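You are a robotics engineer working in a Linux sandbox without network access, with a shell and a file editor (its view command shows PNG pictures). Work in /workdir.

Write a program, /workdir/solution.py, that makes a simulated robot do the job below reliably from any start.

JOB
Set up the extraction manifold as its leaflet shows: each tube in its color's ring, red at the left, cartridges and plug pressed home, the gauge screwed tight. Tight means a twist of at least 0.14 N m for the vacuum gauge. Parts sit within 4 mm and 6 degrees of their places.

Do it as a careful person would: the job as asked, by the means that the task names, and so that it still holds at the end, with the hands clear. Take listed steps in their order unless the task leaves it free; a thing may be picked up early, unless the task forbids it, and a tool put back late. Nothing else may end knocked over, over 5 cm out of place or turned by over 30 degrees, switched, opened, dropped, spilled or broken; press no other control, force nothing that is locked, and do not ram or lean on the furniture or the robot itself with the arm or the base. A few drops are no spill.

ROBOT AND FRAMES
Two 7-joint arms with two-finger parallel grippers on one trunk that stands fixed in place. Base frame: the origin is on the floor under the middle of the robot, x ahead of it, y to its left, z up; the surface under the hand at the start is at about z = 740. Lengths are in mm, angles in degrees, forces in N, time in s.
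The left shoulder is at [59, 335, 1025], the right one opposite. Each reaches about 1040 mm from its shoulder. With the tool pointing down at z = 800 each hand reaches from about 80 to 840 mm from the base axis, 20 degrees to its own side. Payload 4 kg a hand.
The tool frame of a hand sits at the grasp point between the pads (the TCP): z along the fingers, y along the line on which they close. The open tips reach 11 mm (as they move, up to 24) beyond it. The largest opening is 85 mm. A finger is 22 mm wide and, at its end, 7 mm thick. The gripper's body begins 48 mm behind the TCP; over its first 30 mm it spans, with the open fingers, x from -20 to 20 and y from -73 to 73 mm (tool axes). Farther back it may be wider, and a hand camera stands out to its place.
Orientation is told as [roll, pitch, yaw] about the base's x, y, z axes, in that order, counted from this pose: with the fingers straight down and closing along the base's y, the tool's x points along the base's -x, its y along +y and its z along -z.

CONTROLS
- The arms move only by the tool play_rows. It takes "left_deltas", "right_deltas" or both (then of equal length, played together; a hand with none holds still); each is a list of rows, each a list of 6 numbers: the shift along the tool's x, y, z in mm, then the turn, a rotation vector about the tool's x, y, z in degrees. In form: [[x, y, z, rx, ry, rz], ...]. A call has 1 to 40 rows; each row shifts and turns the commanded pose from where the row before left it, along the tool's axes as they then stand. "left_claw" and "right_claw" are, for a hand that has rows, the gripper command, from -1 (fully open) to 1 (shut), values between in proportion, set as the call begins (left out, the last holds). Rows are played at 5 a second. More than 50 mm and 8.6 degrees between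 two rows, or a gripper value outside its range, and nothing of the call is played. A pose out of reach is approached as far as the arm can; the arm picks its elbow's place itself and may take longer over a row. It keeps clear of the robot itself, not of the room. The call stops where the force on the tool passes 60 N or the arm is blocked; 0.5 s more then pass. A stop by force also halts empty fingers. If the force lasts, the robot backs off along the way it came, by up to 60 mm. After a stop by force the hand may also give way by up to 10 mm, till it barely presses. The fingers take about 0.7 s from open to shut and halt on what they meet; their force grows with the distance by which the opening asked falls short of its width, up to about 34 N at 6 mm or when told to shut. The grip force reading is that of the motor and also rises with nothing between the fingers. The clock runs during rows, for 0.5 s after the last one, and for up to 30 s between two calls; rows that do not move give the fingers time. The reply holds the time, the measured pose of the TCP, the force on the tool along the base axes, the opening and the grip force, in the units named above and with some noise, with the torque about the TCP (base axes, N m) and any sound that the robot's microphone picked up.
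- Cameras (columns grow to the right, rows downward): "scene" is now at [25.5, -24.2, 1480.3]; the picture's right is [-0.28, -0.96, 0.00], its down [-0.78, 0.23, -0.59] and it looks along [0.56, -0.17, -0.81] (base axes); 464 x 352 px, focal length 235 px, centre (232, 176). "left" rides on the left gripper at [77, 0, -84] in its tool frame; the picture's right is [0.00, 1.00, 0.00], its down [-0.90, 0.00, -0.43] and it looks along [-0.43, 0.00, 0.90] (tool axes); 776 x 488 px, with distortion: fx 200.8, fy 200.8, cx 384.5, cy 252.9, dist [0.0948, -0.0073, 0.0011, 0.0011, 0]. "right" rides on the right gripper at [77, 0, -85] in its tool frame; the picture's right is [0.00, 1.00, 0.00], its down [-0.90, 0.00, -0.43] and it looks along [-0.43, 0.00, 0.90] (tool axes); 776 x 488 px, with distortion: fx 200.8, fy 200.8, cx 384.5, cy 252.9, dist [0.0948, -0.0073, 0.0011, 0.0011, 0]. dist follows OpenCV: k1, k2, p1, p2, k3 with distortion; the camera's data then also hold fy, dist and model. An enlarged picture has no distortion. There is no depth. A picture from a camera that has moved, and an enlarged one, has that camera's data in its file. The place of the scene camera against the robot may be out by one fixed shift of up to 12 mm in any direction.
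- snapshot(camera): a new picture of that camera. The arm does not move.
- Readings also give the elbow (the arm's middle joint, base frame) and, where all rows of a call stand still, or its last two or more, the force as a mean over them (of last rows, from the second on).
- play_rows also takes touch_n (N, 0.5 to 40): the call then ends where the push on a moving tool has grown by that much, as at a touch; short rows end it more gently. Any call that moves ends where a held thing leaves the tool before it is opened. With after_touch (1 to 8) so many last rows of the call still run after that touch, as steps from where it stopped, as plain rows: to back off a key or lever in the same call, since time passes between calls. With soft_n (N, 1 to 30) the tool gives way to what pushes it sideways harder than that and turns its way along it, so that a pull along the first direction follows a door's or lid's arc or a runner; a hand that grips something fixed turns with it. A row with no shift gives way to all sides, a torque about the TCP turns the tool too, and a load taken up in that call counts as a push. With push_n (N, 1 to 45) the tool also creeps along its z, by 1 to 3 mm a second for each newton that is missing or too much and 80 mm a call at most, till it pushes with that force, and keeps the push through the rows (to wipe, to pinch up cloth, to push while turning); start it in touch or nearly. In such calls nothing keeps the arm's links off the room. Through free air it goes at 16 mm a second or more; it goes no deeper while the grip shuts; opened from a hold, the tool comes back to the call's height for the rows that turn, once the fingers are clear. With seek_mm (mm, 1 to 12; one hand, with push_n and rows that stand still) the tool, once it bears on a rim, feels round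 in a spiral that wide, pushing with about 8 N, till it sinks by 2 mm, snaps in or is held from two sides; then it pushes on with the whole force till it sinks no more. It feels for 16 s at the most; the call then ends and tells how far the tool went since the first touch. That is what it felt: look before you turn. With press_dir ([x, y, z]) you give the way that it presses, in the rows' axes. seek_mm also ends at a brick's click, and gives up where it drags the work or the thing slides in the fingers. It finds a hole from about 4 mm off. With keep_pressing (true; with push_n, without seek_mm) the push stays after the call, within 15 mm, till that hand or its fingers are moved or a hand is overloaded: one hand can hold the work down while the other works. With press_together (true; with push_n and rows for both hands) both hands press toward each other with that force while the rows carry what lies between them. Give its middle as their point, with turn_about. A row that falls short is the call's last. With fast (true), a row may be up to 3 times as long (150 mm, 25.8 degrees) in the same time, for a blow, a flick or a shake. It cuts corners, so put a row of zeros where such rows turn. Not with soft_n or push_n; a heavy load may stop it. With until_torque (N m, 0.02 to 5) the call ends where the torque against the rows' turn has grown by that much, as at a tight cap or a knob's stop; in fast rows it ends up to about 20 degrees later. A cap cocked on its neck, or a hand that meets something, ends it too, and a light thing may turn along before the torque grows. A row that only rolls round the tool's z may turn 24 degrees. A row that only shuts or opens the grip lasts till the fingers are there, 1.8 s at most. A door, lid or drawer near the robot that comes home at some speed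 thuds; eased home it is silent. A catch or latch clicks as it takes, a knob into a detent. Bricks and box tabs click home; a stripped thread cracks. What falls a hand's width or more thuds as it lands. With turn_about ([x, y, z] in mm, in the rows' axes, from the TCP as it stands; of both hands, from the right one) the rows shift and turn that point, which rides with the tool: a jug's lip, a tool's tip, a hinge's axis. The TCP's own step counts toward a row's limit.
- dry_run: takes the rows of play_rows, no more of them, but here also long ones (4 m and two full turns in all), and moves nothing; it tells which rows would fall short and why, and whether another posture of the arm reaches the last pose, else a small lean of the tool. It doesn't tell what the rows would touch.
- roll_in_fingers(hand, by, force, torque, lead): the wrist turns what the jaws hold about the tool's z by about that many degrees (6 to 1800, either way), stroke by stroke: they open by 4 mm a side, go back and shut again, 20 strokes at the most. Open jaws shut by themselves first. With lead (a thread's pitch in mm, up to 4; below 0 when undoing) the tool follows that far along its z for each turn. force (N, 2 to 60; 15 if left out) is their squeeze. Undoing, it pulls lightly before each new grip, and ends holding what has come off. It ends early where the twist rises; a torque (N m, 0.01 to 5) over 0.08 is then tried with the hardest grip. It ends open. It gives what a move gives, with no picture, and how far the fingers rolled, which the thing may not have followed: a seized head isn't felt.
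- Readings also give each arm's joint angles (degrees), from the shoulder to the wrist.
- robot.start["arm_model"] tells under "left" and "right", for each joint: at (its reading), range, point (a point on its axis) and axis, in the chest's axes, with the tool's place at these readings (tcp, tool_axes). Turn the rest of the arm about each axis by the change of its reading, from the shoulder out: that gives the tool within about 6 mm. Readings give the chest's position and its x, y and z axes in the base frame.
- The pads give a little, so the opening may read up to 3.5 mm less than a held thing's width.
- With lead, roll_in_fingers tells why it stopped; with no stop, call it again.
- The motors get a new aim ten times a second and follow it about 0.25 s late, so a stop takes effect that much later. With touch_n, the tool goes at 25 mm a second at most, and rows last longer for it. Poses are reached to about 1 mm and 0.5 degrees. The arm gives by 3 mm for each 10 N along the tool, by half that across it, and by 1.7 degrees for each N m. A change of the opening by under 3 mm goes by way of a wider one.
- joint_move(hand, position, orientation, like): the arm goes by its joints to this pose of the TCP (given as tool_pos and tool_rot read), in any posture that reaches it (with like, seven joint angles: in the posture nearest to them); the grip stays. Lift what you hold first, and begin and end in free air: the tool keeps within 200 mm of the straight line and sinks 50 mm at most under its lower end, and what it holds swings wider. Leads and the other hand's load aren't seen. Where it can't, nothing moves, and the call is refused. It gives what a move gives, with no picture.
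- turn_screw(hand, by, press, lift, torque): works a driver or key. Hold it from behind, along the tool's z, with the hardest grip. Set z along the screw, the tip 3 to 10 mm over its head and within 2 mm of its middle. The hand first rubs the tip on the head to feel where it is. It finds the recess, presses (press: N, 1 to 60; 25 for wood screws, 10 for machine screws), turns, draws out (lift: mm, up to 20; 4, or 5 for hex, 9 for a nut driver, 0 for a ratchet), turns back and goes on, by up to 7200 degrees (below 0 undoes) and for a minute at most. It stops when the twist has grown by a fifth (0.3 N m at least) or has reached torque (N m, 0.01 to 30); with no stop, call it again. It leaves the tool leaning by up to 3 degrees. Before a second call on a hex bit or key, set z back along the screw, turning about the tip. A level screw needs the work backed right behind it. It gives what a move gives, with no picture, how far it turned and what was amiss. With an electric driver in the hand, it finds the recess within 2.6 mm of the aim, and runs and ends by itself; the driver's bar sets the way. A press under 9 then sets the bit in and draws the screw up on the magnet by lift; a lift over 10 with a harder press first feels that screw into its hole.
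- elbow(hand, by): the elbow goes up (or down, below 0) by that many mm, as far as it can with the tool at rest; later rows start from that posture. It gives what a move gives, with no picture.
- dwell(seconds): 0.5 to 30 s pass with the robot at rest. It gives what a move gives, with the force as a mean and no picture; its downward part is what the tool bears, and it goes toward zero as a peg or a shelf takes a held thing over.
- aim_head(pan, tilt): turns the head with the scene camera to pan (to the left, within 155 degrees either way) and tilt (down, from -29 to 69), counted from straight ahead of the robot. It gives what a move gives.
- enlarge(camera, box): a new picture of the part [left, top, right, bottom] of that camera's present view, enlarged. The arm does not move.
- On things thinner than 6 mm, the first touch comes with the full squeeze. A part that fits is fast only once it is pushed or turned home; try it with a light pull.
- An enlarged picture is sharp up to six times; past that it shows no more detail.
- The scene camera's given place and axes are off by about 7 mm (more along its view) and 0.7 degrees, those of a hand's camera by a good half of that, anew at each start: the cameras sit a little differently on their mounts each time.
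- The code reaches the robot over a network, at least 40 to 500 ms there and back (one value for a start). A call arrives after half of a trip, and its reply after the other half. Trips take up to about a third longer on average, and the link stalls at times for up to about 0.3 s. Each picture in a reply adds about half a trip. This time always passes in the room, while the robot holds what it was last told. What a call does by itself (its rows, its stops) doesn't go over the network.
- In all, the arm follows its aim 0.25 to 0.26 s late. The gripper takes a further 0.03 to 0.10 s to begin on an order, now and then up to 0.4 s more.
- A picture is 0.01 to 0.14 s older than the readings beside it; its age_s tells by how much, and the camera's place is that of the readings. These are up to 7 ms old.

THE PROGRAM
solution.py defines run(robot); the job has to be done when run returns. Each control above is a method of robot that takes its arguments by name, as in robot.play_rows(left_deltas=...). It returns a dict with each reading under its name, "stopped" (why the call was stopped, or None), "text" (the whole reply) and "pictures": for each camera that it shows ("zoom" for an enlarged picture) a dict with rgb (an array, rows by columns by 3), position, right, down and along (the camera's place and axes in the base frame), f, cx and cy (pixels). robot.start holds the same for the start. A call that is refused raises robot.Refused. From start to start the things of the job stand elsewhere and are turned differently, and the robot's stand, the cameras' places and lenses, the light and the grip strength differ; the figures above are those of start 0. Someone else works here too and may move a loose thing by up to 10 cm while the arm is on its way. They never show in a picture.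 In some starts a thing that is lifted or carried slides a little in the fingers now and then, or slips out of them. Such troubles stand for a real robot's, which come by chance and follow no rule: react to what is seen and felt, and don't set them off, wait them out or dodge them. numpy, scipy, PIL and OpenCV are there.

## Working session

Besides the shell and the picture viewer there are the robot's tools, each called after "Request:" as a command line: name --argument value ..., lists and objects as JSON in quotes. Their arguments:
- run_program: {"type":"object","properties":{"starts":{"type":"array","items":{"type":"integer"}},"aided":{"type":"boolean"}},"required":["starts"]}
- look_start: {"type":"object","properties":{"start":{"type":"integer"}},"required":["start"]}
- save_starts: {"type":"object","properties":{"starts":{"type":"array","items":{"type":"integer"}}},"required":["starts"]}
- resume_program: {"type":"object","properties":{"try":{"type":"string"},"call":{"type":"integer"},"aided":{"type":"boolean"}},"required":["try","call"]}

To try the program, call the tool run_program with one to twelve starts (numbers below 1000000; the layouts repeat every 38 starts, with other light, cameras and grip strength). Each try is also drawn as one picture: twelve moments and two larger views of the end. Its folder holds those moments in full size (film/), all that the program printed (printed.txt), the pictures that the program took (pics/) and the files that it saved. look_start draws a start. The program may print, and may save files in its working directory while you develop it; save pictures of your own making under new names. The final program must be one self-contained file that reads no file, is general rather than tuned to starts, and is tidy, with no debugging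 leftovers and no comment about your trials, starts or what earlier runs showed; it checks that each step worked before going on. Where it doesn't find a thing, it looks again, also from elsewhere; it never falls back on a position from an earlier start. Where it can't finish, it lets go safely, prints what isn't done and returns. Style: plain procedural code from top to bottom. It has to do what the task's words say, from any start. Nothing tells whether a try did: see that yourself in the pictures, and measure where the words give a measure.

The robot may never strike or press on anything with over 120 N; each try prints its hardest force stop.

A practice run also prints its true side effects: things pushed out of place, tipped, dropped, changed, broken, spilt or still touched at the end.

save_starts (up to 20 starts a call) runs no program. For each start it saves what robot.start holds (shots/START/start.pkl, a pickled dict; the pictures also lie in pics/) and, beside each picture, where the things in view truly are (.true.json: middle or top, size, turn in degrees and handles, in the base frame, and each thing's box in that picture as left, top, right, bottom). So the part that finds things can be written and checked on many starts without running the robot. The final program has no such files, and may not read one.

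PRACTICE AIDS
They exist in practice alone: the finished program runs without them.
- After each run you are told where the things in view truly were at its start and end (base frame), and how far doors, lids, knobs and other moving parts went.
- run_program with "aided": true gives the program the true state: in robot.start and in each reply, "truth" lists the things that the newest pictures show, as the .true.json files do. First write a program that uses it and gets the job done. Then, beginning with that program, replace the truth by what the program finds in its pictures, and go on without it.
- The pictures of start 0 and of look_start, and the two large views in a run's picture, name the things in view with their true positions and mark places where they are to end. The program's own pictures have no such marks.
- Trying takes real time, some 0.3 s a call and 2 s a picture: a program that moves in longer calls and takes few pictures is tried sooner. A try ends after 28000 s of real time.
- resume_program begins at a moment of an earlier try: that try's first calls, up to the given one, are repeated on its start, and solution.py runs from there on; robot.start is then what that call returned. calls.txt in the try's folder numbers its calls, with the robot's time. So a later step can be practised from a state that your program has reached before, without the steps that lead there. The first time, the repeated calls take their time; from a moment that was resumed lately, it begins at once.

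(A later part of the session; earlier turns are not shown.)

```bash
cd /workdir; cat src/10_head.py src/30_vision.py
```

```text
"""Sets up the solid phase extraction manifold as its leaflet shows.

Order of work: the rack into the tank (red ring away from the valve block), the four tubes, the lid,
the four cartridges, the vent plug in the rear port, the vacuum gauge in the front port.
Things are found by fitting outline models to the hand cameras' pictures. Grips and paths are
chosen against a model of the arms and the bench. Lengths are in mm, poses are 4 x 4 matrices.
"""
import functools
import itertools
import time  # dev

import cv2
import numpy as np
from scipy.ndimage import map_coordinates
from scipy.spatial.transform import Rotation

TABLE = 740.0
HANDS = ("left", "right")
UP = np.array([0.0, 0.0, 1.0])
FINGERS_DOWN = np.diag([-1.0, 1.0, -1.0, 1.0])

state = {}      # the robot, its newest readings, its arms and cameras, what it holds and what is done
things = {}     # name -> pose


class Setback(Exception):
    """A step did not work out; it may be tried again."""


# ---------------------------------------------------------------- poses

def shift(x=0.0, y=0.0, z=0.0):
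    x, y, z = np.broadcast_arrays(x, y, z)
    pose = np.tile(np.eye(4), x.shape + (1, 1))
    pose[..., :3, 3] = np.stack([x, y, z], -1)
    return pose


def turn(axis, degrees):
    angle = np.radians(np.asarray(degrees, float))
    i, j = {"x": (1, 2), "y": (2, 0), "z": (0, 1)}[axis]
    pose = np.tile(np.eye(4), angle.shape + (1, 1))
    pose[..., i, i] = pose[..., j, j] = np.cos(angle)
    pose[..., j, i] = np.sin(angle)
    pose[..., i, j] = -np.sin(angle)
    return pose


def nudge(step):
    """The pose of a shift (mm) and a rotation vector (degrees)."""
    pose = shift(*step[:3])
    pose[:3, :3] = cv2.Rodrigues(np.radians(np.array(step[3:6], float)))[0]
    return pose


def step_between(a, b):
    change = inverse(a) @ b
    return np.r_[change[:3, 3], Rotation.from_matrix(change[:3, :3]).as_rotvec(degrees=True)]


def carry(pose, points):
    return np.asarray(points, float) @ np.swapaxes(pose[..., :3, :3], -1, -2) + pose[..., None, :3, 3]


def spot(pose, x=0.0, y=0.0, z=0.0):
    return pose[..., :3, :3] @ np.array([x, y, z]) + pose[..., :3, 3]


def norm(v):
    return np.linalg.norm(v, axis=-1)


def unit(v):
    return v / (norm(v)[..., None] + 1e-9)


def dot(a, b):
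    return (a * b).sum(-1)


def yaw_of(pose):
    return np.degrees(np.arctan2(pose[1, 0], pose[0, 0]))


def tilt_of(pose):
    return np.degrees(np.arccos(np.clip(pose[..., 2, 2], -1, 1)))


def along(origin, axis):
    """A pose with this origin and z axis whose y axis is level."""
    heading = np.degrees(np.arctan2(axis[..., 1], axis[..., 0]))
    tilt = np.degrees(np.arccos(np.clip(axis[..., 2], -1, 1)))
    return shift(*np.moveaxis(origin, -1, 0)) @ turn("z", heading) @ turn("y", tilt)


def grid(*axes):
    return np.array(list(itertools.product(*axes)), float).T


def inverse(pose):
    return np.linalg.inv(pose)


# ---------------------------------------------------------------- seeing

FLAT = np.array([50, 50, 0.05, 0.02, 0.02, 20])     # the freedom of a thing that stays at its height and tilt
LOOSE = np.array([50, 50, 50, 30, 30, 30])


def shade_maps(rgb):
    """One map for each shade, white-balanced on the greys, scaled so that a clear edge is a step of about 1."""
    image = cv2.GaussianBlur(rgb.astype(np.float32), (0, 0), 0.8) + 10
    for spread in (0.3, 0.12):
        tints = (image / image.mean(2, keepdims=True))[::4, ::4]
        greys = tints[np.ptp(tints, axis=2) < spread]
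        if len(greys) > 100:
            image /= np.median(greys, axis=0)
    light = image.mean(2)
    chroma = (image - light[..., None]) / (light[..., None] + 25)
    maps = []
    for rgb in HUES.values():
        hue = unit(np.array(rgb) - np.mean(rgb))
        maps.append(np.maximum(chroma @ hue - 1.5 * np.abs(chroma @ np.cross(hue, unit(np.ones(3)))), 0) / 0.15)
    glass = cv2.GaussianBlur(chroma[..., 1] - chroma[..., 0], (0, 0), 1.0) / 0.04
    light = np.log(light) / 0.2
    busy = cv2.GaussianBlur(np.tanh(20 * np.hypot(*np.gradient(light))), (0, 0), 0.8)
    return np.array([*maps, light, -light, glass, busy], np.float32)


def new_view(hand, picture):
    camera = shift(*picture["position"])
    camera[:3, :3] = Rotation.from_matrix(np.array([picture[k] for k in ("right", "down", "along")]).T).as_matrix()
    return {"hand": hand, "camera": camera, "f": picture["f"], "centre": np.array([picture["cx"], picture["cy"]]) - 0.5,
            "maps": shade_maps(picture["rgb"]), "hidden": np.zeros(picture["rgb"].shape[:2], np.uint8), "spots": {}}


def camera_of(view):
    return view["camera"] @ state["mount"][view["hand"]]


def project(view, points):
    """Pixels of points, their depth, and whether they are in the picture."""
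    local = (points - spot(camera_of(view))) @ camera_of(view)[:3, :3]
    depth = np.maximum(local[..., 2], 1)
    pixels = local[..., :2] / depth[..., None] * view["f"] + view["centre"]
    inside = (depth > 30) & (pixels > 3).all(-1) & (pixels < np.array(view["maps"].shape[:0:-1]) - 4).all(-1)
    return pixels, depth, inside


def covered(view, bodies):
    """The view without what lies behind these convex bodies, each given by its points."""
    hidden = view["hidden"].copy()
    for points in bodies:
        cv2.fillConvexPoly(hidden, cv2.convexHull(project(view, points)[0].clip(-5000, 5000).astype(np.int32)), 1)
    return view | {"hidden": cv2.dilate(hidden, np.ones((7, 7), np.uint8))}


def trace(outline, pose, view):
    """An outline as a view would show it: points, pixels, pixel normals, pixels per mm, and two masks."""
    x, y, _, radius, angle, spun, upright = outline.T[:7]
    eye = spot(inverse(pose) @ camera_of(view))[..., None, :]
    angle = angle + spun * np.arctan2(eye[..., 1] - y, eye[..., 0] - x)
    radial = np.stack([np.cos(angle), np.sin(angle), 0 * angle], -1)
    local = outline[:, :3] + radius[:, None] * radial
    out, face, back = (outline[:, k, None] * radial + outline[:, k + 1, None] * UP for k in (7, 9, 11))
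    sight = unit(eye - local)
    across = np.cross(np.where(upright[:, None] > 0, UP, np.cross(UP, radial)), sight)
    facing = (dot(face, sight) > outline[:, 13]) & (dot(back, sight) <= 0) & (norm(across) > 0.3)
    across = across * np.sign(dot(across, out))[..., None] @ np.swapaxes(pose[..., :3, :3], -1, -2)
    points = carry(pose, local)
    pixels, depth, inside = project(view, points)
    column, row = np.moveaxis((pixels * inside[..., None]).astype(int), -1, 0)
    shown = facing & inside & (view["hidden"][row, column] == 0)
    return points, pixels, unit(across @ camera_of(view)[:3, :2]), view["f"] / depth, facing, shown


def rough_match(outline, poses, view, reach=2.5):
    """For each pose, the share of the outline that lies within `reach` of a fitting edge, and the share in view."""
    _, pixels, normals, scale, facing, shown = trace(outline, poses, view)
    ends = np.rint(pixels + np.multiply.outer([-reach, reach], normals * scale[..., None])).astype(int)
    height, width = view["maps"].shape[1:]
    rows, columns = ends[..., 1].clip(0, height - 1), ends[..., 0].clip(0, width - 1)
    inner, outer = view["maps"][outline[:, 14].astype(int), rows, columns]
    count = np.maximum(facing.sum(-1), 1)
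    return (np.clip(inner - outer, -0.5, 1) * shown).sum(-1) / count, shown.sum(-1) / count


def find_edges(outline, pose, view, reach):
    """The edges of the picture that lie within `reach` mm of an outline."""
    points, pixels, normals, scale, facing, shown = trace(outline, pose, view)
    pixels, normals, shade = pixels[shown], normals[shown], outline[shown, 14]
    span = np.maximum(reach * scale[shown], 2.5)
    offsets = span[:, None] * np.linspace(-1, 1, 21)

    def level(gap):
        at = pixels[:, None] + (offsets + gap)[..., None] * normals[:, None]
        return map_coordinates(view["maps"], [shade[:, None] + 0 * offsets, at[..., 1], at[..., 0]],
                               order=1, mode="nearest")

    gap = np.clip(0.5 * scale[shown], 1.2, 2.5)[:, None]
    fall = level(-gap) - level(gap)
    crests = fall[:, 1:-1] * (fall[:, 1:-1] >= np.maximum(fall[:, :-2], fall[:, 2:]))
    best = (np.sqrt(np.maximum(crests, 0)) * np.exp(-0.7 * np.linspace(-0.9, 0.9, 19) ** 2)).argmax(1) + 1
    before, peak, after = (fall[np.arange(len(best)), best + k] for k in (-1, 0, 1))
    fine = np.clip(0.5 * (before - after) / np.minimum(before - 2 * peak + after, -1e-6), -1, 1)
    offset = (best + fine - 10) / 10 * span
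    weight = np.clip(peak / 0.6, 0, 1) * (peak >= np.maximum(before, after))
    return {"local": carry(inverse(pose), points[shown]), "pixels": pixels + offset[:, None] * normals,
            "normals": normals, "weight": weight, "share": shown.sum() / max(facing.sum(), 1),
            "hits": weight * np.exp(-(offset / np.maximum(scale[shown], 1.0) / 1.2) ** 2)}


def match(kind, pose, views):
    """How well the views bear out this pose (about 1 for a clear sight), and in how many views' worth the thing is."""
    edges = [find_edges(KINDS[kind]["outline"], pose, view, 2.0) for view in views]
    hits = sum(e["share"] * e["hits"].mean() for e in edges if e["share"])
    seen = sum(e["share"] for e in edges)
    return hits / max(seen, 0.3) / KINDS[kind]["clear"], seen


def edge_equations(edges, pose, pivot, view, reach):
    """Weighted pixel errors of the edges, and how they change as the thing moves about `pivot` or the camera moves."""
    camera = camera_of(view)
    points = carry(pose, edges["local"])
    pixels, depth, _ = project(view, points)
    error = dot(edges["pixels"] - pixels, edges["normals"])
    slant = -dot(edges["normals"], pixels - view["centre"]) / view["f"]
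    pull = np.c_[edges["normals"], slant] * (view["f"] / depth)[:, None] @ camera[:3, :3].T
    noise = np.maximum(0.25 * view["f"] / depth, 0.5)
    weight = edges["weight"] / noise / np.sqrt(1 + (error / (0.8 * reach * noise)) ** 2) ** 1.5
    by_thing, by_camera = (np.c_[pull @ axes[:3, :3], np.radians(np.cross(points - spot(axes), pull)) @ axes[:3, :3]]
                           for axes in (pivot, camera))
    return error * weight, by_thing * weight[:, None], -by_camera * weight[:, None]


def fit(kind, pose, views, freedom, reaches=(4, 2.5, 1.5, 1), pivot=None):
    """Moves a pose onto the views' edges. `freedom` is the doubt in mm and degrees along and about a pivot's axes."""
    pivot = shift(*middle(kind, pose)) if pivot is None else pivot
    rest, step = inverse(pivot) @ pose, np.zeros(6)
    stiffness = np.diag(1 / np.square(freedom))
    for reach in reaches:
        found = [(find_edges(KINDS[kind]["outline"], pose, view, reach), view) for view in views]
        for _ in range(3):
            parts = [edge_equations(e, pose, pivot @ shift(*step[:3]), view, reach) for e, view in found]
            errors, slopes = (np.concatenate([part[k] for part in parts]) for k in (0, 1))
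            step += np.linalg.solve(slopes.T @ slopes + stiffness, slopes.T @ errors - stiffness @ step)
            pose = pivot @ nudge(step) @ rest
    return pose


def end_for_end(kind, pose, views):
    """The pose of a round part, or, if it lies and the views prefer that, the one turned about its mark."""
    if not 45 < tilt_of(pose) < 135:
        return pose
    mark = shift(z=KINDS[kind]["marks"][0][2])
    turned = fit(kind, pose @ mark @ turn("y", 180) @ inverse(mark), views, np.array([2, 2, 2, 5, 5, 5]))
    return turned if match(kind, turned, views)[0] > match(kind, pose, views)[0] + 0.03 else pose


def spot_map(view, shade, size):
    """How much each pixel looks like the middle of a patch of this shade and size."""
    if (shade, size) not in view["spots"]:
        sigma = size * view["f"] / (spot(view["camera"])[2] - TABLE - 20)
        image = cv2.resize(view["maps"][SHADES.index(shade)], None, fx=0.5, fy=0.5, interpolation=cv2.INTER_AREA)
        view["spots"][shade, size] = (cv2.GaussianBlur(image, (0, 0), sigma / 2)
                                      - cv2.GaussianBlur(image, (0, 0), sigma * 1.2))
    return view["spots"][shade, size]


def spot_rays(view, shade, size, most):
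    """The rays to the strongest patches on the bench, each scaled to fall by 1."""
    image = spot_map(view, shade, size)
    rows, columns = np.nonzero((image >= cv2.dilate(image, np.ones((7, 7)))) & (image > 0.05))
    pixels = np.c_[columns, rows][np.argsort(-image[rows, columns])] * 2 + 0.5
    rays = np.c_[(pixels - view["centre"]) / view["f"], np.ones(len(pixels))] @ camera_of(view)[:3, :3].T
    rays = rays[rays[:, 2] < -0.2]
    rays = rays / -rays[:, 2:]
    eye = spot(camera_of(view))
    return rays[on_bench(eye + rays * (eye[2] - TABLE - 40))][:most]


def on_bench(points):
    ahead = carry(inverse(things["leaflet"]), points)
    before_leaflet = (ahead[..., 2] > 2) | (ahead[..., 1] > 210)
    return (points[..., 0] > 220) & (np.abs(points[..., 1] + 80) < 620) & before_leaflet


def distinct(poses, scores, most, apart):
    """Numbers of the best poses, no two of which put the origin and the tips of their axes within `apart`."""
    tips = carry(poses, np.vstack([np.zeros(3), 50 * np.eye(3)]))
    picked, scores = [], scores.copy()
    while len(picked) < most and len(scores) and scores.max() > 0:
        picked.append(scores.argmax())
        scores[norm(tips - tips[picked[-1]]).max(1) < apart] = 0
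    return picked


def search_flat(kind, view, freedom):
    """The best pose in one view for a thing that stands on the table, and how well it matches."""
    outline, eye = KINDS[kind]["outline"], spot(camera_of(view))
    poses = []
    for shade, size, anchor in KINDS[kind]["marks"]:
        points = eye + spot_rays(view, shade, size, 7) * (eye[2] - TABLE - anchor[2])
        poses.append(shift(*points.T)[:, None] @ turn("z", np.arange(0, 360, 3)) @ shift(*-np.array(anchor)))
    poses = np.concatenate(poses).reshape(-1, 4, 4)
    poses = poses[np.argsort(-rough_match(outline[::5], poses, view, 3.5)[0])[:300]]
    fits = [fit(kind, pose, [view], freedom, (6, 4, 2.5, 1.5))
            for pose in poses[distinct(poses, rough_match(outline, poses, view, 3.0)[0], 4, 8)]]
    scores = [np.prod(match(kind, pose, [view])) for pose in fits]
    return (fits[np.argmax(scores)], max(scores)) if fits else (None, 0)


def search_large(kind, views, freedom=FLAT):
    """The pose on the table that most views agree on, and those views, each with the pose that it shows."""
    found = [(*search_flat(kind, view, freedom), view) for view in views]
    found = [item for item in found if item[1] > 0.3]
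    if not found:
        return None, []
    support = [own + sum(score for other, score, _ in found if norm(spot(other) - spot(pose)) < 25)
               for pose, own, _ in found]
    best, agreeing = found[np.argmax(support)][0], []
    for pose, _, view in found:
        pose = pose @ turn("z", 180 * (kind == "lid" and pose[:3, 0] @ best[:3, 0] < 0))
        if norm(spot(pose) - spot(best)) < 25 and pose[:3, 0] @ best[:3, 0] > 0.99:
< truncated lines 325-334 >
..., 2], spot(camera_of(view)), [(0, 0, 0), *spot(SPINS[::3], 1)]
    guesses = []
    for shade, size, height, radius, most in KINDS[kind]["marks"]:
        for ray in spot_rays(view, shade, size, most):
            marks = axes * height + radius * unit(axes * (axes @ ray)[:, None] - ray)
            falls = eye[2] - TABLE + lowest_point(kind, attitudes) - marks[:, 2]
            poses = shift(*(eye + falls[:, None] * ray - marks).T) @ attitudes
            scores = rough_match(KINDS[kind]["outline"][::2], poses, view, size / 2.5 + 1)[0]
            poses = shift(*np.transpose(about) * size / 3)[:, None] @ poses[np.argsort(-scores)[:16]]
            poses = poses.reshape(-1, 4, 4)
            scores = rough_match(KINDS[kind]["outline"][::2], poses, view, 2.5)[0]
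            guesses += [(scores[k], poses[k], ray) for k in distinct(poses, scores, 3, 30)]
    return sorted(guesses, key=lambda guess: -guess[0])[:40]


def room_at_middle(kind, poses):
    return clearance(poses, np.r_[middle(kind, np.eye(4)), 0][None])


def search_round(kind, views):
    """Poses of a round part in any attitude that the views agree on, the best first."""
    guesses = [guess for view in views for guess in resting_guesses(kind, view)]
    if not guesses:
        return []
    lifts = np.arange(0, 110 if state["attempt"] > 1 else 50, 3.5)
    poses = np.array([shift(*np.outer(-ray, lifts)) @ pose for _, pose, ray in guesses])
    hits, seen = np.sum([rough_match(KINDS[kind]["outline"], poses, view, 3.0) for view in views], axis=0)
    poses, scores = poses.reshape(-1, 4, 4), (hits / (seen + 0.7) - lifts / 1000).ravel()
    scores[room_at_middle(kind, poses) < -1] = 0
    fits = []
    for pose in poses[distinct(poses, scores, 24, 14)]:
        near = [view for view in views if project(view, middle(kind, pose))[2]]
        pose = end_for_end(kind, fit(kind, pose, near, LOOSE, (4, 2.5, 1.5)), near) if near else pose
        score, seen = match(kind, pose, near)
        if lowest_point(kind, pose) > TABLE - 3 and seen > 1.2 and on_bench(middle(kind, pose)):
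            fits.append((score * seen / (seen + 0.3) - 0.1 * (tilt_of(pose) > 120) + 0.1 * in_socket(pose), pose))
    log("search", kind, [(round(float(score), 2), middle(kind, pose).round().tolist()) for score, pose in sorted(fits, key=lambda item: -item[0])[:6]])  # dev
    fits = [(score - 0.3 * sum(norm(spot(pose) - spot(other)) < 10 for other in state["missed"]), pose)
            for score, pose in fits if score > 0.55]
    return [pose for _, pose in sorted(fits, key=lambda item: -item[0])]


def long_edges(view, heights):
    """The long straight edges in a view, taken to lie at each of these heights: poses with x along them."""
    grey = np.clip(20 * view["maps"][SHADES.index("light")] - 320, 0, 255).astype(np.uint8)
    lines = cv2.createLineSegmentDetector().detect(grey)[0]
    pixels = np.reshape([] if lines is None else lines, (-1, 2))
    rays = np.c_[(pixels - view["centre"]) / view["f"], np.ones(len(pixels))] @ camera_of(view)[:3, :3].T
    eye = spot(camera_of(view))
    rays = (rays / np.minimum(rays[:, 2:], -0.1)).reshape(-1, 2, 3)
    ends = eye + np.multiply.outer(heights - eye[2], rays)
    middles, ways = ends.mean(2), ends[:, :, 1] - ends[:, :, 0]
    poses = shift(*np.moveaxis(middles, -1, 0)) @ turn("z", np.degrees(np.arctan2(ways[..., 1], ways[..., 0])))
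    return poses[:, (norm(ways[0]) > 90) & (norm(ways[0]) < 230) & on_bench(middles[0])]


def search_fallen(kind, views):
    """The pose of a rack or lid that has rolled over about its length, with its y axis upwards; or None."""
    outline, poses = KINDS[kind]["outline"], []
    lying = turn("x", KINDS[kind]["rolls"]) @ shift(0, *-np.array(KINDS[kind]["rim"]))
    flip, slide, aside = grid((0, 180), range(-48, 49, 6), (-2, 2))
    for view in views:
        rims = long_edges(view, TABLE - 1.5 - lowest_point(kind, lying))
        guesses = (rims[:, :, None] @ turn("z", flip) @ shift(slide, aside) @ lying[:, None, None]).reshape(-1, 4, 4)
        poses.append(guesses[distinct(guesses, rough_match(outline[::3], guesses, view)[0], 24, 8)])
    poses = np.concatenate(poses)
    hits, seen = np.sum([rough_match(outline, poses, view, 3.0) for view in views], axis=0)
    fits = [(0.6, None)]
    for pose in poses[distinct(poses, hits / (seen + 0.7), 16, 12)]:
        pose = fit(kind, pose, views, LOOSE, (6, 4, 2.5, 1.5))
        score, seen = match(kind, pose, views)
        if abs(lowest_point(kind, pose) - TABLE + 1.5) < 6:
            fits.append((score * seen / (seen + 0.7), pose))
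    log("search", kind, [(round(float(s), 2), spot(p).round().tolist(), round(tilt_of(p))) for s, p in sorted(fits[1:], key=lambda x: -x[0])[:4]])  # dev
    return max(fits, key=lambda item: item[0])[1]


def in_socket(pose):
    foot = carry(inverse(things.get("holder", np.eye(4))), [spot(pose)])[0]
    return tilt_of(pose) < 10 and norm(foot - np.c_[WIDE_SOCKETS, np.full(8, 5)]).min() < 5


def search_leaflet(views):
    """The leaflet leans back behind the work: first its foot, then its sides."""
    x, yaw = grid(np.arange(650, 950, 2.5), np.arange(-10, 10.1, 0.7))
    poses = shift(x, -150, TABLE + 4.5) @ turn("z", yaw) @ turn("y", -60)
    scores = sum(rough_match(frame("light", 0, 0, 260, 0, "first", 12), poses, view)[0] for view in views)
    if scores.max() > 1:
        poses = poses[scores.argmax()] @ shift(y=np.arange(-250, 300, 2))
        scores = sum(rough_match(frame("light", 0, 200, 210, 0, "long", 10), poses, view)[0] for view in views)
        things["leaflet"] = poses[scores.argmax() if scores.max() > 0.7 else -1]


def calibrate(views):
    """Finds the large things in every view, fits them and the cameras' mounts together, and says if it could."""
    poses, sightings = {}, []
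    for kind in LARGE:
        best, agreeing = search_large(kind, views, FLAT + [0, 0, 8, 0.5, 0.5, 0])
        for view, pose in agreeing:
            poses[kind] = best
            sightings.append((kind, view, find_edges(KINDS[kind]["outline"], pose, view, 1.5)))
    names = [*HANDS, *poses]
    stiffness = np.diag(1 / np.r_[np.tile([6, 6, 6, 0.6, 0.6, 0.6], 2), np.tile(FLAT, len(poses))] ** 2)
    for reach in (30, 10, 3, 1.5, 1.5, 1, 1):
        if reach < 3:
            sightings = [(kind, view, find_edges(KINDS[kind]["outline"], poses[kind], view, reach))
                         for kind, view, _ in sightings]
        normal, gain = stiffness.copy(), np.zeros(len(stiffness))
        gain[:12] = -stiffness[:12, :12] @ np.concatenate([step_between(np.eye(4), state["mount"][h]) for h in HANDS])
        for kind, view, edges in sightings:
            errors, by_thing, by_camera = edge_equations(edges, poses[kind], poses[kind], view, reach)
            slopes = np.zeros((len(errors), len(names), 6))
            slopes[:, names.index(kind)], slopes[:, names.index(view["hand"])] = by_thing, by_camera
            slopes = slopes.reshape(len(errors), len(gain))
            normal += slopes.T @ slopes
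            gain += slopes.T @ errors
        for name, step in zip(names, np.linalg.solve(normal, gain).reshape(-1, 6)):
            if name in HANDS:
                state["mount"][name] = state["mount"][name] @ nudge(step)
            else:
                poses[name] = poses[name] @ shift(*step[:2]) @ turn("z", step[5])
    things.update(poses)
    return len(poses) > 1


def relocate(name, pose):
    """Notes a thing's new pose; what has been put into it goes along."""
    things[name] = pose
    if is_placed(name):
        note_seated(name, pose)
    for other, seat in state["placed"].items():
        if KINDS[kind_of(other)]["base"] == name:
            relocate(other, pose @ seat)


def settled(kind, pose):
    """A round part's pose with its y axis level; one that stands on a flat end stands straight."""
    axis = pose[:3, 2]
    if kind != "cartridge" and abs(axis[2]) > np.cos(np.radians(6)):
        axis = UP * np.sign(axis[2])
    return along(middle(kind, pose), axis) @ shift(*-middle(kind, np.eye(4)))


def note_seated(name, pose):
    """Notes that a thing sits in its seat at this pose; the lid shuts the rack and the tubes in."""
    things[name] = pose
    state["placed"][name] = inverse(things[KINDS[kind_of(name)]["base"]]) @ pose
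    if name == "lid":
        state["fixed"].update(("rack", *ROUND[:4]))


def unplace(name):
    """Notes that a thing, and so all that was put into it, is no longer in its seat."""
    if is_placed(name):
        del state["placed"][name]
        state["fixed"].discard(name)
        for other in [other for other in state["placed"] if KINDS[kind_of(other)]["base"] == name]:
            unplace(other)


def without_riders(name, pose, views):
    """The views without what the things in their seats would hide of a large thing at this pose."""
    riders = [other for other in state["placed"] if other not in (name, "rack") and not under_lid(other)]
    change = pose @ inverse(things.get(name, pose))
    bodies = [carry(change @ things[other], hull) for other in riders for hull in hulls(kind_of(other))]
    return [covered(view, bodies) for view in views] if name in LARGE else views


def find_again(name, views):
    """The pose of a thing near where it was, or of a large one anywhere on the table; None if no view shows it."""
    def fitted(guess, freedom):
        bare = without_riders(name, guess, views)
        pose = fit(kind_of(name), guess, bare, freedom)
        pose = end_for_end(kind_of(name), pose, views) if name in ROUND else pose
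        return pose, *match(kind_of(name), pose, bare)

    freedoms = [LOOSE] if name in ROUND else [FLAT] if name in ("tank", "holder") else [FLAT, LOOSE]
    fits = [fitted(things[name], freedom) for freedom in freedoms if name in things]
    if name in LARGE and all(score < 0.8 for _, score, _ in fits):
        elsewhere = search_large(kind_of(name), views)[0]
        fits += [] if elsewhere is None else [fitted(elsewhere, FLAT)]
    log("refresh", name, np.round([item[1:] for item in fits], 2).tolist())  # dev
    least = (0.45, 0.5) if name in LARGE or is_placed(name) else (0.65, 1.2)
    clear = [(score - 0.08 * (tilt_of(pose) > 0.2), pose) for pose, score, seen in fits
             if score > least[0] and seen > least[1]]
    if clear:
        return max(clear, key=lambda item: item[0])[1]
    unrefuted = any(seen < 0.4 or score > 0.65 for _, score, seen in fits[:1])
    return things[name] if state["held"] and name in things and unrefuted else None


def refresh(views):
    """Brings what can move, and whether it is in its seat, up to date. Returns the things that no view shows."""
    wanted = [name for name in LARGE + ROUND if name != state["held"]]
    for name in (name for name in wanted if name not in state["fixed"]):
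        if name in state["fallen"]:
            state["fallen"].remove(name)
            things.pop(name, None)
        pose = find_again(name, views)
        if pose is None and name in ("rack", "lid"):
            pose = search_fallen("fallen " + name, views)
            state["fallen"].update([name] * (pose is not None))
        if pose is not None: log("   ", spot(pose), "tilt %.1f" % tilt_of(pose), spot(pose) - spot(things.get(name, pose)), is_placed(name), seat_under(name, pose) is not None)  # dev
        if pose is None or seat_under(name, pose) is None:
            unplace(name)
        if pose is None:
            things.pop(name, None)
        elif name in LARGE or not is_placed(name):
            relocate(name, pose if name in LARGE else settled(kind_of(name), pose))
            note_if_seated(name)
    for kind, names in itertools.groupby([name for name in wanted if name in ROUND and name not in things], kind_of):
        names = list(names)
        for pose in search_round(kind, views):
            room = room_at_middle(kind, pose)
            if names and room > (1 if kind == "plug" else 3) and clearance(pose, spine(kind), LARGE) > -6:
                things[names[0]] = settled(kind, pose)
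                note_if_seated(names.pop(0))
    return [name for name in wanted if name not in things]


def note_if_seated(name):
    seat = seat_under(name, things[name])
    if seat is not None and not is_placed(name):
        note_seated(name, things[name] if name in LARGE else seat)


def track(name, views):
    """Fits a thing anew to close views and returns how far it has moved. One that is gone must be searched for."""
    kind, views = kind_of(name), without_riders(name, things[name], views)
    pose = fit(kind, things[name], views, np.array([4, 4, 0.1, 0.05, 0.05, 4]))
    score, seen = max(match(kind, pose, [view]) for view in views)
    moved = norm(middle(kind, pose) - middle(kind, things[name]))
    log("track", name, np.round([match(kind, pose, [view]) for view in views], 2).tolist(), middle(kind, pose) - middle(kind, things[name]), views[-1]["number"])  # dev
    for view in views: note_fit(view, name, pose)  # dev
    if score > 0.62:
        relocate(name, pose)
        return moved
    if name in state["doubted"] and (seen < 0.3 or score > 0.4):
        return 0
    state["doubted"].add(name)
    raise lost(f"the {name} is not where it was")


def lost(reason):
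    state["stale"] = True
    return Setback(reason)


def track_held(views, tool):
    """Measures how the held thing sits in the fingers and returns how far its ends have slid; None if not seen."""
    kind = "held " + kind_of(state["held"])
    outline, before, pads = KINDS[kind]["outline"], tool @ state["grip"], tool @ shift(z=15)
    x, z, pitch = grid(np.arange(-14, 15, 2), np.arange(-18, 22, 3), np.arange(-36, 37, 3))
    poses = pads @ shift(x, 0, z) @ turn("y", pitch) @ inverse(pads) @ before
    scores = sum(rough_match(outline[::2], poses, view, 1.5)[0] for view in views) - (abs(x) + abs(z)) / 400
    guesses = [np.argmax(scores - 9 * (abs(pitch - near) > 5)) for near in range(-36, 37, 9)]
    fits = [fit(kind, pose, views, np.array([2, 0.5, 2, 1, 3, 1]), (2.5, 1.5, 1, 1), pads)
            for pose in (before, *poses[guesses])]
    ends = np.vstack(hulls(kind))
    slides = np.array([norm(carry(pose, ends) - carry(before, ends)).max() for pose in fits])
    evidence = np.array([sum(weight * (find_edges(outline, pose, view, 2.0)["hits"] - 0.2).sum()
                             for view, weight in zip(views, (0.5, 1))) for pose in fits])
    oddness = np.array([norm(step_between(before, pose)) for pose in fits])
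    best = np.argmax(evidence - np.minimum(oddness / 1.5, 6) - slides / 15)
    log("held", kind, np.round([match(kind, fits[best], [view]) for view in views], 2).tolist(), evidence.round().astype(int), best, step_between(pads, fits[best] @ inverse(before) @ pads), views[-1]["number"])  # dev
    for view in views: note_fit(view, state["held"], fits[best])  # dev
    if max(match(kind, fits[best], [view])[0] for view in views) < 0.4:
        return None
    state["grip"] = inverse(tool) @ fits[best]
    return slides[best]
```

```bash
cd /workdir; sed -n 218,240p src/30_vision.py; cat src/50_plan.py
```

```text
    support = [own + sum(score for other, score, _ in found if norm(spot(other) - spot(pose)) < 25)
               for pose, own, _ in found]
    best, agreeing = found[np.argmax(support)][0], []
    for pose, _, view in found:
        pose = pose @ turn("z", 180 * (kind == "lid" and pose[:3, 0] @ best[:3, 0] < 0))
        if norm(spot(pose) - spot(best)) < 25 and pose[:3, 0] @ best[:3, 0] > 0.99:
            agreeing.append((view, pose))
    return shift(*spot(best)[:2], TABLE) @ turn("z", yaw_of(best)), agreeing


def resting_guesses(kind, view):
    """The likeliest poses on the table for each patch that may belong to a round part: (score, pose, ray)."""
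    tilt, heading = np.concatenate([grid([tilt], np.arange(0, 360, step)) for tilt, step in (
        (0, 360), (14, 60), (32, 24), (52, 15), (70, 12), (88, 8), (105, 15), (180, 360))], 1)
    attitudes = turn("z", heading) @ turn("y", tilt)
    axes, eye, about = attitudes[:, :3, 2], spot(camera_of(view)), [(0, 0, 0), *spot(SPINS[::3], 1)]
    guesses = []
    for shade, size, height, radius, most in KINDS[kind]["marks"]:
        for ray in spot_rays(view, shade, size, most):
            marks = axes * height + radius * unit(axes * (axes @ ray)[:, None] - ray)
            falls = eye[2] - TABLE + lowest_point(kind, attitudes) - marks[:, 2]
            poses = shift(*(eye + falls[:, None] * ray - marks).T) @ attitudes
            scores = rough_match(KINDS[kind]["outline"][::2], poses, view, size / 2.5 + 1)[0]


# ---------------------------------------------------------------- choosing grips and paths

GAP = 4.0       # how much wider than a thing the fingers open at the least
BACK = 65.0     # how far behind a grip the hand stops to look
FINGER = np.array(      # balls: x, out from the pad's face, back from the tip, radius
    [(x, 3.5, back, 3.5) for x in (-7.5, 0, 7.5) for back in (3.5, 12, 22, 33)]
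    + [(x, out, 0.8, 0.8) for x in (-10.2, 10.2) for out in (0.8, 6.2)]
    + [(x, 8.5, back, 5) for x in (-2.5, 2.5) for back in (11, 22, 34)]
    + [(x, 6.5, back, 6.5) for x in (-13, 13) for back in (47, 59)] + [(0, 15, 50, 11), (0, 24, 66, 16)])
PALM = np.array(        # balls: x, y, z, radius
    [(0, y, -68, 22) for y in (-48, -24, 0, 24, 48)] + [(-36, y, -92, 30) for y in (-14, 14)]
    + [(88, 0, -95, 32), (52, 0, -108, 26), (0, 0, -112, 45), (0, 0, -160, 48), (0, 0, -215, 55), (0, 0, -300, 65)])


def finger_reach(width):
    return np.interp(width, [30, 40, 85], [24, 22.7, 11])


def hand_balls(width):
    """Balls (x, y, z, radius) that fill the hand at an opening, in the tool's frame."""
    width = np.asarray(width, float)[..., None]
    x, out, back, radius = FINGER.T
    fingers = [np.stack(np.broadcast_arrays(x, side * (width / 2 + out), finger_reach(width) - back, radius), -1)
               for side in (-1, 1)]
    return np.concatenate([*fingers, np.broadcast_to(PALM, width.shape[:-1] + PALM.shape)], -2)


def height_over_table(poses, balls):
    return (dot(poses[..., None, 2, :3], balls[..., :3]) - balls[..., 3]).min(-1) + poses[..., 2, 3] - TABLE


def round_grips(kind, low, high, radius, thorough):
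    """Grips on one section of a round part; the longer the line that the pads bear on, the better."""
    heights = np.arange(high - 1.25 + 8 * thorough, low - 8 * thorough, -4 if high - low > 20 else -2)
    height, depth, pitch = grid(heights, (-2, 0.5, 3, 5.5, 8, 12), np.arange(-140, 141, 10))
    tips = shift(z=height) @ turn("y", pitch) @ FINGERS_DOWN @ shift(z=depth)
    line = carry(inverse(tips), np.outer(np.arange(low + 0.25, high, 0.5), UP))
    bite = 0.5 * ((np.abs(line[..., 0]) < 9) & (line[..., 2] < -2) & (line[..., 2] > -35)).sum(-1)
    tools = tips @ shift(z=-finger_reach(2 * radius))
    solids = KINDS[kind]["solids"] + np.outer(KINDS[kind]["solids"][:, 6] > radius, [0, 0, -2, 2, 0, 0, 2])
    free = bite >= min(high - low, 4)
    balls = hand_balls(2 * radius + 1)
    for back in (0, 10):
        free &= (gap_to(solids, carry(tools @ shift(z=-back), balls[:, :3])) > balls[:, 3]).all(-1)
    unseen = np.exp(-((pitch - 36) / 20) ** 2) * KINDS[kind]["length"] / 60
    cost = 8 / (np.minimum(bite, 16) + 1) + 0.7 * (np.minimum(np.abs(pitch), 90) / 50) ** 2 + unseen
    deep = -0.07 if kind == "gauge" else 0.02       # the heavy gauge is safer well inside the fingers
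    cost = np.where(free, cost + deep * (high - tips[:, 2, 3]), np.inf)
    if not thorough:
        least = np.tile(cost.reshape(len(heights), -1).min(0), len(heights))
        free &= (cost == least) & (np.abs(pitch) <= 60)
    return tools[free], np.full(free.sum(), 2.0 * radius), pitch[free], cost[free]


@functools.cache
def grips(kind, thorough):
    """Ways to hold a thing: the tool's poses in its frame, the widths between the pads, the pitches and the costs.

    Thoroughness 0 gives the usual ones, 1 all, and 2 those off its middle, where a finger wedges it out of a corner.
    """
    if thorough == 2:
        tools, widths, pitches, costs = (np.concatenate([column] * 2) for column in grips(kind, 1))
        return tools @ shift(y=np.repeat([-2, 2], len(tools) // 2)), widths, pitches, costs + 3
    if kind == "rack":      # by one post, with the camera over the rings
        end, x, pitch = grid((0, 180), (77, 80, 83), np.arange(-24, 25, 8))
        tools = turn("z", end) @ shift(x, 0, 70) @ turn("y", pitch) @ FINGERS_DOWN @ shift(z=-12)
        return tools, np.full(len(x), 24.0), pitch, (pitch / 16) ** 2 + np.abs(x - 81) / 6
    if kind == "lid":       # across the middle of the port bar or, where that cannot be, along it by two ports
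        pitch = np.arange(-32, 33, 8)
        dip = np.abs(np.sin(np.radians(pitch)))
        by_bar = shift(z=29.5 + 11 * dip) @ turn("y", pitch) @ FINGERS_DOWN @ shift(z=-24)
        by_ports = (turn("z", 90) @ shift(z=43 + (11 - np.abs(pitch) / 6) * dip) @ turn("y", pitch) @ FINGERS_DOWN
                    @ shift(pitch / 6, 0, -finger_reach(53)))
        return (np.concatenate([by_bar, by_ports]), np.repeat([26.0, 53.0], len(pitch)), np.tile(pitch, 2),
                np.r_[(pitch / 16) ** 2, (pitch / 16) ** 2 + 8])
    if kind == "fallen rack":   # by the faces of one post, from halfway between its top and its upper side
        x, side, pitch = grid((-83, 83), (-90, 90), range(30, 91, 10))
        tools = shift(x, 0, 65) @ turn("x", -pitch) @ turn("z", side) @ FINGERS_DOWN @ shift(z=-24)
        return tools, np.full(len(x), 6.0), pitch, ((pitch - 55) / 20) ** 2
    if kind == "fallen lid":    # by the upper edge of its plate
        x, side, pitch = grid((-19, 0, 19), (0, 180), range(-45, 46, 15))
        tools = shift(x, 22, 23.6) @ turn("x", 90) @ turn("z", side) @ turn("y", pitch) @ shift(z=-24)
        return tools, np.full(len(x), 6.3), pitch, (pitch / 30) ** 2 + np.abs(x) / 19
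    sections = [round_grips(kind, *hold, thorough) for hold in KINDS[kind]["holds"]]
    if thorough:
        low, high, depth = KINDS[kind]["faces"]
        x, depth = grid((-4, 0, 4), (depth, depth - 2.5))
        tips = shift(z=(low + high) / 2) @ turn("x", 90) @ FINGERS_DOWN @ shift(x, 0, depth)
        sections.append((tips @ shift(z=-finger_reach(high - low)), 0 * x + high - low, 0 * x + 90,
                         2 + np.abs(x) / 8 + (depth.max() - depth) / 2 + 3 * (kind != "plug")))
    return [np.concatenate(column) for column in zip(*sections)]


def crowding(name, tools, widths, rise):
    """The cost of closeness for a hand that comes along its fingers, shuts on a thing, and rises."""
    floor = height_over_table(tools, hand_balls(widths + 2 * GAP))
    gaps = np.where(floor > 0.8, 25.0, 0.0)
    for back, up, opening in ((0, 0, GAP), (0, 0, 0), (14, 0, GAP), (32, 0, GAP), (BACK, 0, GAP),
                              (0, rise / 5, 0), (0, rise / 2, 0)):
        left = gaps > 0.6
        poses = shift(z=up) @ tools[left] @ shift(z=-back)
        gaps[left] = np.minimum(gaps[left], clearance(poses, hand_balls(widths[left] + opening), [name]))
    closeness = 4.5 * np.exp(-gaps.clip(0) / 3.5) + np.exp(-gaps.clip(0) / 12) + np.exp(-floor.clip(0) / 2)
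    return np.where(gaps > 0.6, closeness, np.inf)


def roomy_opening(name, tool, width):
    """The opening at which the fingers keep clear of both a thing and its neighbours by the most."""
    gaps = np.arange(GAP, 3.1 * GAP)
    poses = np.repeat(tool @ shift(z=np.array([[0], [-14], [-32]])), len(gaps), 1)
    balls = hand_balls(width + gaps)
    room = np.minimum(clearance(poses, balls, [name]), height_over_table(poses, balls) + 3).min(0)
    return width + gaps[np.argmax(np.minimum(room, gaps / 2) + gaps / 10)]


def stances(name, poses, tools, widths, rise, hands=HANDS):
    """For each hand, pose of a thing and grip: the cost, and the joints behind the grip, at it and over it."""
    shape = (len(hands), len(poses), len(tools))
    tools, widths = (poses[:, None] @ tools).reshape(-1, 4, 4), np.tile(widths, len(poses))
    room = crowding(name, tools, widths, rise)
    fits = np.isfinite(room)
    costs, joints = np.full((len(hands), len(room)), np.inf), np.zeros((len(hands), len(room), 3, 7))
    stations = np.stack([tools[fits] @ shift(z=-BACK), tools[fits], shift(z=rise) @ tools[fits]], 1)
    for k, hand in enumerate(hands if fits.any() else ()):
        joints[k, fits], costs[k, fits] = solve_arm(hand, stations)
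    costs += room + state["chance"].random(costs.shape) * min(0.4 * state["attempt"], 1.5)
    return costs.reshape(shape), joints.reshape(*shape, 3, 7)


def plan_pick(name, places, rise, onward=0, good=(4, np.inf, np.inf)):
    """The best hand and grip that take a thing and can also bring it to one of these places (all spins given)."""
    plan = {"cost": np.inf}
    for thorough, enough in enumerate(good[:1] if name in LARGE else good):
        plan = min(plan, best_grip(name, places, rise, onward, thorough), key=cost_of)
        if plan["cost"] < enough:
            break
    return plan


def cost_of(plan):
    return plan["cost"]


def best_grip(name, places, rise, onward, thorough):
    tools, widths, pitches, grip_costs = grips(kind_of(name), thorough)
    poses = spun(kind_of(name), things[name])
    here, joints = stances(name, poses, tools, widths, 45)
    here += grip_costs + 0.7 * (np.array(HANDS) != state["hand"])[:, None, None]
    families = np.arange(len(tools)) if name in LARGE else 100 * pitches + widths
    tried = [np.where(families == family, costs, np.inf) for costs in here.min(1) for family in np.unique(families)]
    tried = np.unique([costs.argmin() for costs in tried if np.isfinite(costs.min())])
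    if not len(tried) or not len(places):
        return {"cost": np.inf}
    there, later = stances(name, places, tools[tried], widths[tried], rise)
    there += np.reshape(onward, (-1, 1))
    side, k = np.unravel_index((here[..., tried].min(1) + there.min(1)).argmin(), (2, len(tried)))
    turning = np.abs(joints[side, :, tried[k], None, 2] - later[side, :, k, 2]).max(-1)
    total = here[side, :, tried[k], None] + there[side, :, k] + 0.003 * turning
    spin = total.min(1).argmin()
    return {"cost": total.min(), "name": name, "hand": HANDS[side], "width": widths[tried[k]],
            "tool": poses[spin] @ tools[tried[k]], "joints": joints[side, spin, tried[k], 0]}


def plan_put(places, rise, onward=0):
    """The number of the best of these places for the held thing, and the joints over it."""
    hand = state["hand"]
    costs, joints = stances(state["held"], places, inverse(state["grip"])[None], [state["width"]], rise, [hand])
    joints = joints[0, :, 0, 2]
    costs = costs.ravel() + onward + 0.003 * np.abs(joints - reading(hand, "joint angles")).max(-1)
    log("put cost %.1f" % costs.min(initial=np.inf))  # dev
    return (costs.argmin(), joints[costs.argmin()]) if np.isfinite(costs).any() else (None, None)


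def free_patch(name):
    """A place on the table, within both hands' reach, that has room for a thing."""
    patches = shift(*grid(np.arange(400, 661, 20), np.arange(-340, 361, 20)), TABLE)
    size = 125 if name in LARGE else 70
    ring = carry(SPINS[::2], [(radius, 0, 20) for radius in (size / 3, size / 1.5, size)]).reshape(-1, 3)
    room = clearance(patches, np.c_[ring, np.full(len(ring), 15)], [name]).clip(-30, 10)
    whim = state["chance"].random(len(room)) * state["attempt"]
    return patches[np.argmax(room + whim - norm(spot(patches)[:, :2] - (500, 0)) / 40)]


def resting_places(name):
    """Where a thing can wait: a tube in a free socket, anything else on the table."""
    kind = kind_of(name)
    if "tube" in kind and "holder" in things:
        sockets = things["holder"] @ shift(*np.transpose(WIDE_SOCKETS), 5)
        return sockets[clearance(sockets, np.array([[0, 0, 50, 0]]), [name]) > 12]
    places = free_patch(name) @ SPINS[::3]
    if kind == "fallen lid":    # still held by its edge, it leans so little that it sinks upright
        places = places @ turn("x", 24)
    elif name in ROUND:
        places = places @ turn("y", 87 if kind == "cartridge" else 90) @ shift(*-middle(kind, np.eye(4)))
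    return shift(z=TABLE - lowest_point(kind, places)) @ places


def makeshift_places(name):
    """Poses as near the table as any grip can bring a round part, and how far it would sink from each."""
    kind, patch = kind_of(name), free_patch(name)
    heading, pitch = grid(range(0, 360, 30), range(-60, 61, 6))
    poses = turn("z", heading) @ turn("y", pitch) @ FINGERS_DOWN @ state["grip"]
    poses = shift(*(spot(patch) - middle(kind, poses)).T) @ poses
    fingers = height_over_table(poses @ inverse(state["grip"]), hand_balls(state["width"] + 2 * GAP))
    poses = shift(z=-np.minimum(lowest_point(kind, poses) - TABLE, fingers - 2)) @ poses
    return poses, spot(poses, z=KINDS[kind]["length"] / 2)[:, 2] - TABLE


def waiting_places(name):
    """Resting places with all their spins, and what it would cost to bring the thing from each to its seat."""
    kind, pose = kind_of(name), things[name]
    rests, onward = resting_places(name), []
    for things[name] in rests:
        onward.append(min(plan_pick(name, free_seats(name), KINDS[kind]["rise"], good=(np.inf, np.inf))["cost"], 30))
    things[name] = pose
    places = spun(kind, rests)
    return places, np.repeat(onward, len(places) // len(rests))


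def hand_and_load(hand):
    balls = hand_balls(reading(hand, "gripper_width"))
    if state["held"] and hand == state["hand"]:
        corners = np.vstack(hulls(kind_of(state["held"])))
        points = np.vstack([corners * scale for scale in ((1, 1, 1), (0.6, 1, 1), (0.2, 1, 1), (1, 1, 0.5))])
        balls = np.vstack([balls, np.c_[carry(state["grip"], points), np.ones(len(points))]])
    return balls


def nearest_posture(hand, poses, joints, extra=0):
    """Of some poses, the one with a good posture near these joints: (pose, joints), or None."""
    q, cost = postures(hand, poses)
    cost = cost + np.abs(q - joints).max(-1) / 15 + np.reshape(extra, (-1, 1))
    k, swing = np.unravel_index(cost.argmin(), cost.shape)
    return (poses[k], q[k, swing]) if np.isfinite(cost.min()) else None


def raised(hand, stop, balls, height, retreat):
    """A stop above this one, nearer the shoulder and more upright if it must be: a list of one, or of none."""
    pose, joints = stop
    rise = max(height - height_over_table(pose, balls), 0)
    inward = unit((state["arm"][hand]["shoulder"] - spot(pose)) * (1, 1, 0))
    righting = unit(np.cross(pose[:3, 2], -UP)) * min(180 - tilt_of(pose), 50)
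    options = grid((0, 0.3, 0.7), (0, 0.4, 1)).T
    poses = [nudge(np.r_[spot(pose) + (pull * rise + retreat) * inward + rise * UP, part * righting])
             @ shift(*-spot(pose)) @ pose for pull, part in options]
    stop = nearest_posture(hand, np.array(poses), joints, options @ (3, 5))
    return [stop] if stop and rise + retreat > 8 else []


def tightest(hand, stops, balls):
    """By how much a route misses the room that it should keep, and the stop to raise there and its number."""
    joints = np.concatenate([np.linspace(a[1], b[1], 24) for a, b in zip(stops, stops[1:])])
    path = chain(hand, joints)
    gaps = np.minimum(clearance(path, balls, most=40.0), height_over_table(path, balls) * 0.3)
    points = carry(path, balls[:, :3])[..., :2]
    wanted = [min(gaps[end], 25) - 4 + norm(points - points[end]).max(-1) / 3 for end in (0, -1)]
    lack = np.minimum(np.minimum(*wanted), 40) - gaps
    k = lack.argmax()
    return max(lack[k], 0), (path[k], joints[k]), k // 24 + 1


def plan_route(hand, goal):
    """Stops (pose, joints) that lead the hand up, over everything on the bench, and down to a goal; or None."""
    balls, start = hand_and_load(hand), (tool_pose(hand), reading(hand, "joint angles"))
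    if np.abs(goal[1] - start[1]).max() < 10 and tightest(hand, [start, goal], balls)[0] == 0:
        return [goal]
    routes = []
    for mending in (0, 1, 3):
        for height, retreat in ((150, 0), (200, 0), (255, 0), (255, 60), (320, 0), (320, 60), (320, 120), (380, 120)):
            ends = [raised(hand, stop, balls, height, retreat) for stop in (start, goal)]
            stops = [start, *ends[0], *ends[1], goal]
            lack, worst, k = tightest(hand, stops, balls)
            for _ in range(mending * (lack > 0)):
                stops[k:k] = raised(hand, worst, balls, height + 40, retreat) if lack else []
                lack, worst, k = tightest(hand, stops, balls)
            routes.append((lack, stops[1:]))
            if lack == 0:
                log("route", len(routes) - 1)  # dev
                return stops[1:]
    lack, stops = min(routes, key=lambda route: route[0])
    log("route LACK %.0f" % lack)  # dev
    return stops if lack < 12 else None


def plan_peek(hand, over, joints, target, span):
    """A pose near `over` from which the hand's camera sees a point past the held thing, and the joints for it."""
    lens = state["lens"][hand][1]
    side, back = grid((1, -1, 0.5, -0.5, 0), (0, 45, 90))
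    ahead = unit((over @ lens)[:3, 2] * (1, 1, 0))
    peeks = shift(*np.outer(-ahead, back)) @ over @ shift(y=side * span)
    room = np.min([clearance(shift(*(part * (spot(over) - spot(peeks))).T) @ peeks, hand_and_load(hand))
                   for part in (0, 0.35, 0.7)], 0)
    seen_at = carry(inverse(peeks @ lens), [target])[:, 0]
    dip = np.arctan2(seen_at[:, 1], seen_at[:, 2])
    out_of_sight = np.abs(dip - dip.clip(-0.5, 0.15))       # beyond the picture's top, or behind the hand
    costs = 4 * (1 - abs(side)) + back / 45 + 15 * out_of_sight + 30 * np.exp(-room / 6)
    return nearest_posture(hand, peeks, joints, costs) or (over, joints)


def plan_side_view(hand, points, tools):
    """A pose and joints from which a free hand sees two points from beside the other hand's fingers, or None.

    It keeps to its own side, and clear of the other hand at each of these tool poses.
    """
    heading, fall, span, roll, aside = grid(range(0, 360, 15), (20, 32, 44), (280, 400), range(0, 360, 45), (8, 28))
    eyes = shift(*np.mean(points, 0)) @ turn("z", heading) @ turn("y", 90 + fall) @ shift(z=-span)
    poses = eyes @ turn("z", roll) @ turn("x", -aside) @ inverse(state["lens"][hand][1])
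    mine, theirs = np.vstack([PALM, (0, 0, -10, 60)]), np.vstack([PALM, hand_and_load(state["hand"])[::4]])
    apart = np.min([norm(carry(inverse(tool) @ poses, mine[:, :3])[:, :, None] - theirs[:, :3])
                    - mine[:, 3:] - theirs[:, 3] for tool in tools], (0, 2, 3))
    own_side = (spot(poses, z=-310) - spot(tools[0], z=-310))[:, 1] * (1 if hand == "left" else -1)
    free = (apart > 70) & (own_side > 220) & (clearance(poses, mine, most=60.0) > 50)
    free &= height_over_table(poses, mine) > 160
    costs = 10 / np.maximum(np.abs(eyes[:, :3, 2] @ tools[0][:3, 1]), 0.1) + span / 60
    for point, weight in zip(points, (20, 6)):
        sights = along(np.array(point), unit(spot(eyes) - point))
        costs += weight * (clearance(sights, np.array([(0, 0, z, 0) for z in range(30, 200, 12)])) < 8)
    costs += state["chance"].random(len(costs)) * 2 * state["attempt"]
    return nearest_posture(hand, poses, reading(hand, "joint angles"), np.where(free, costs, np.inf))
```

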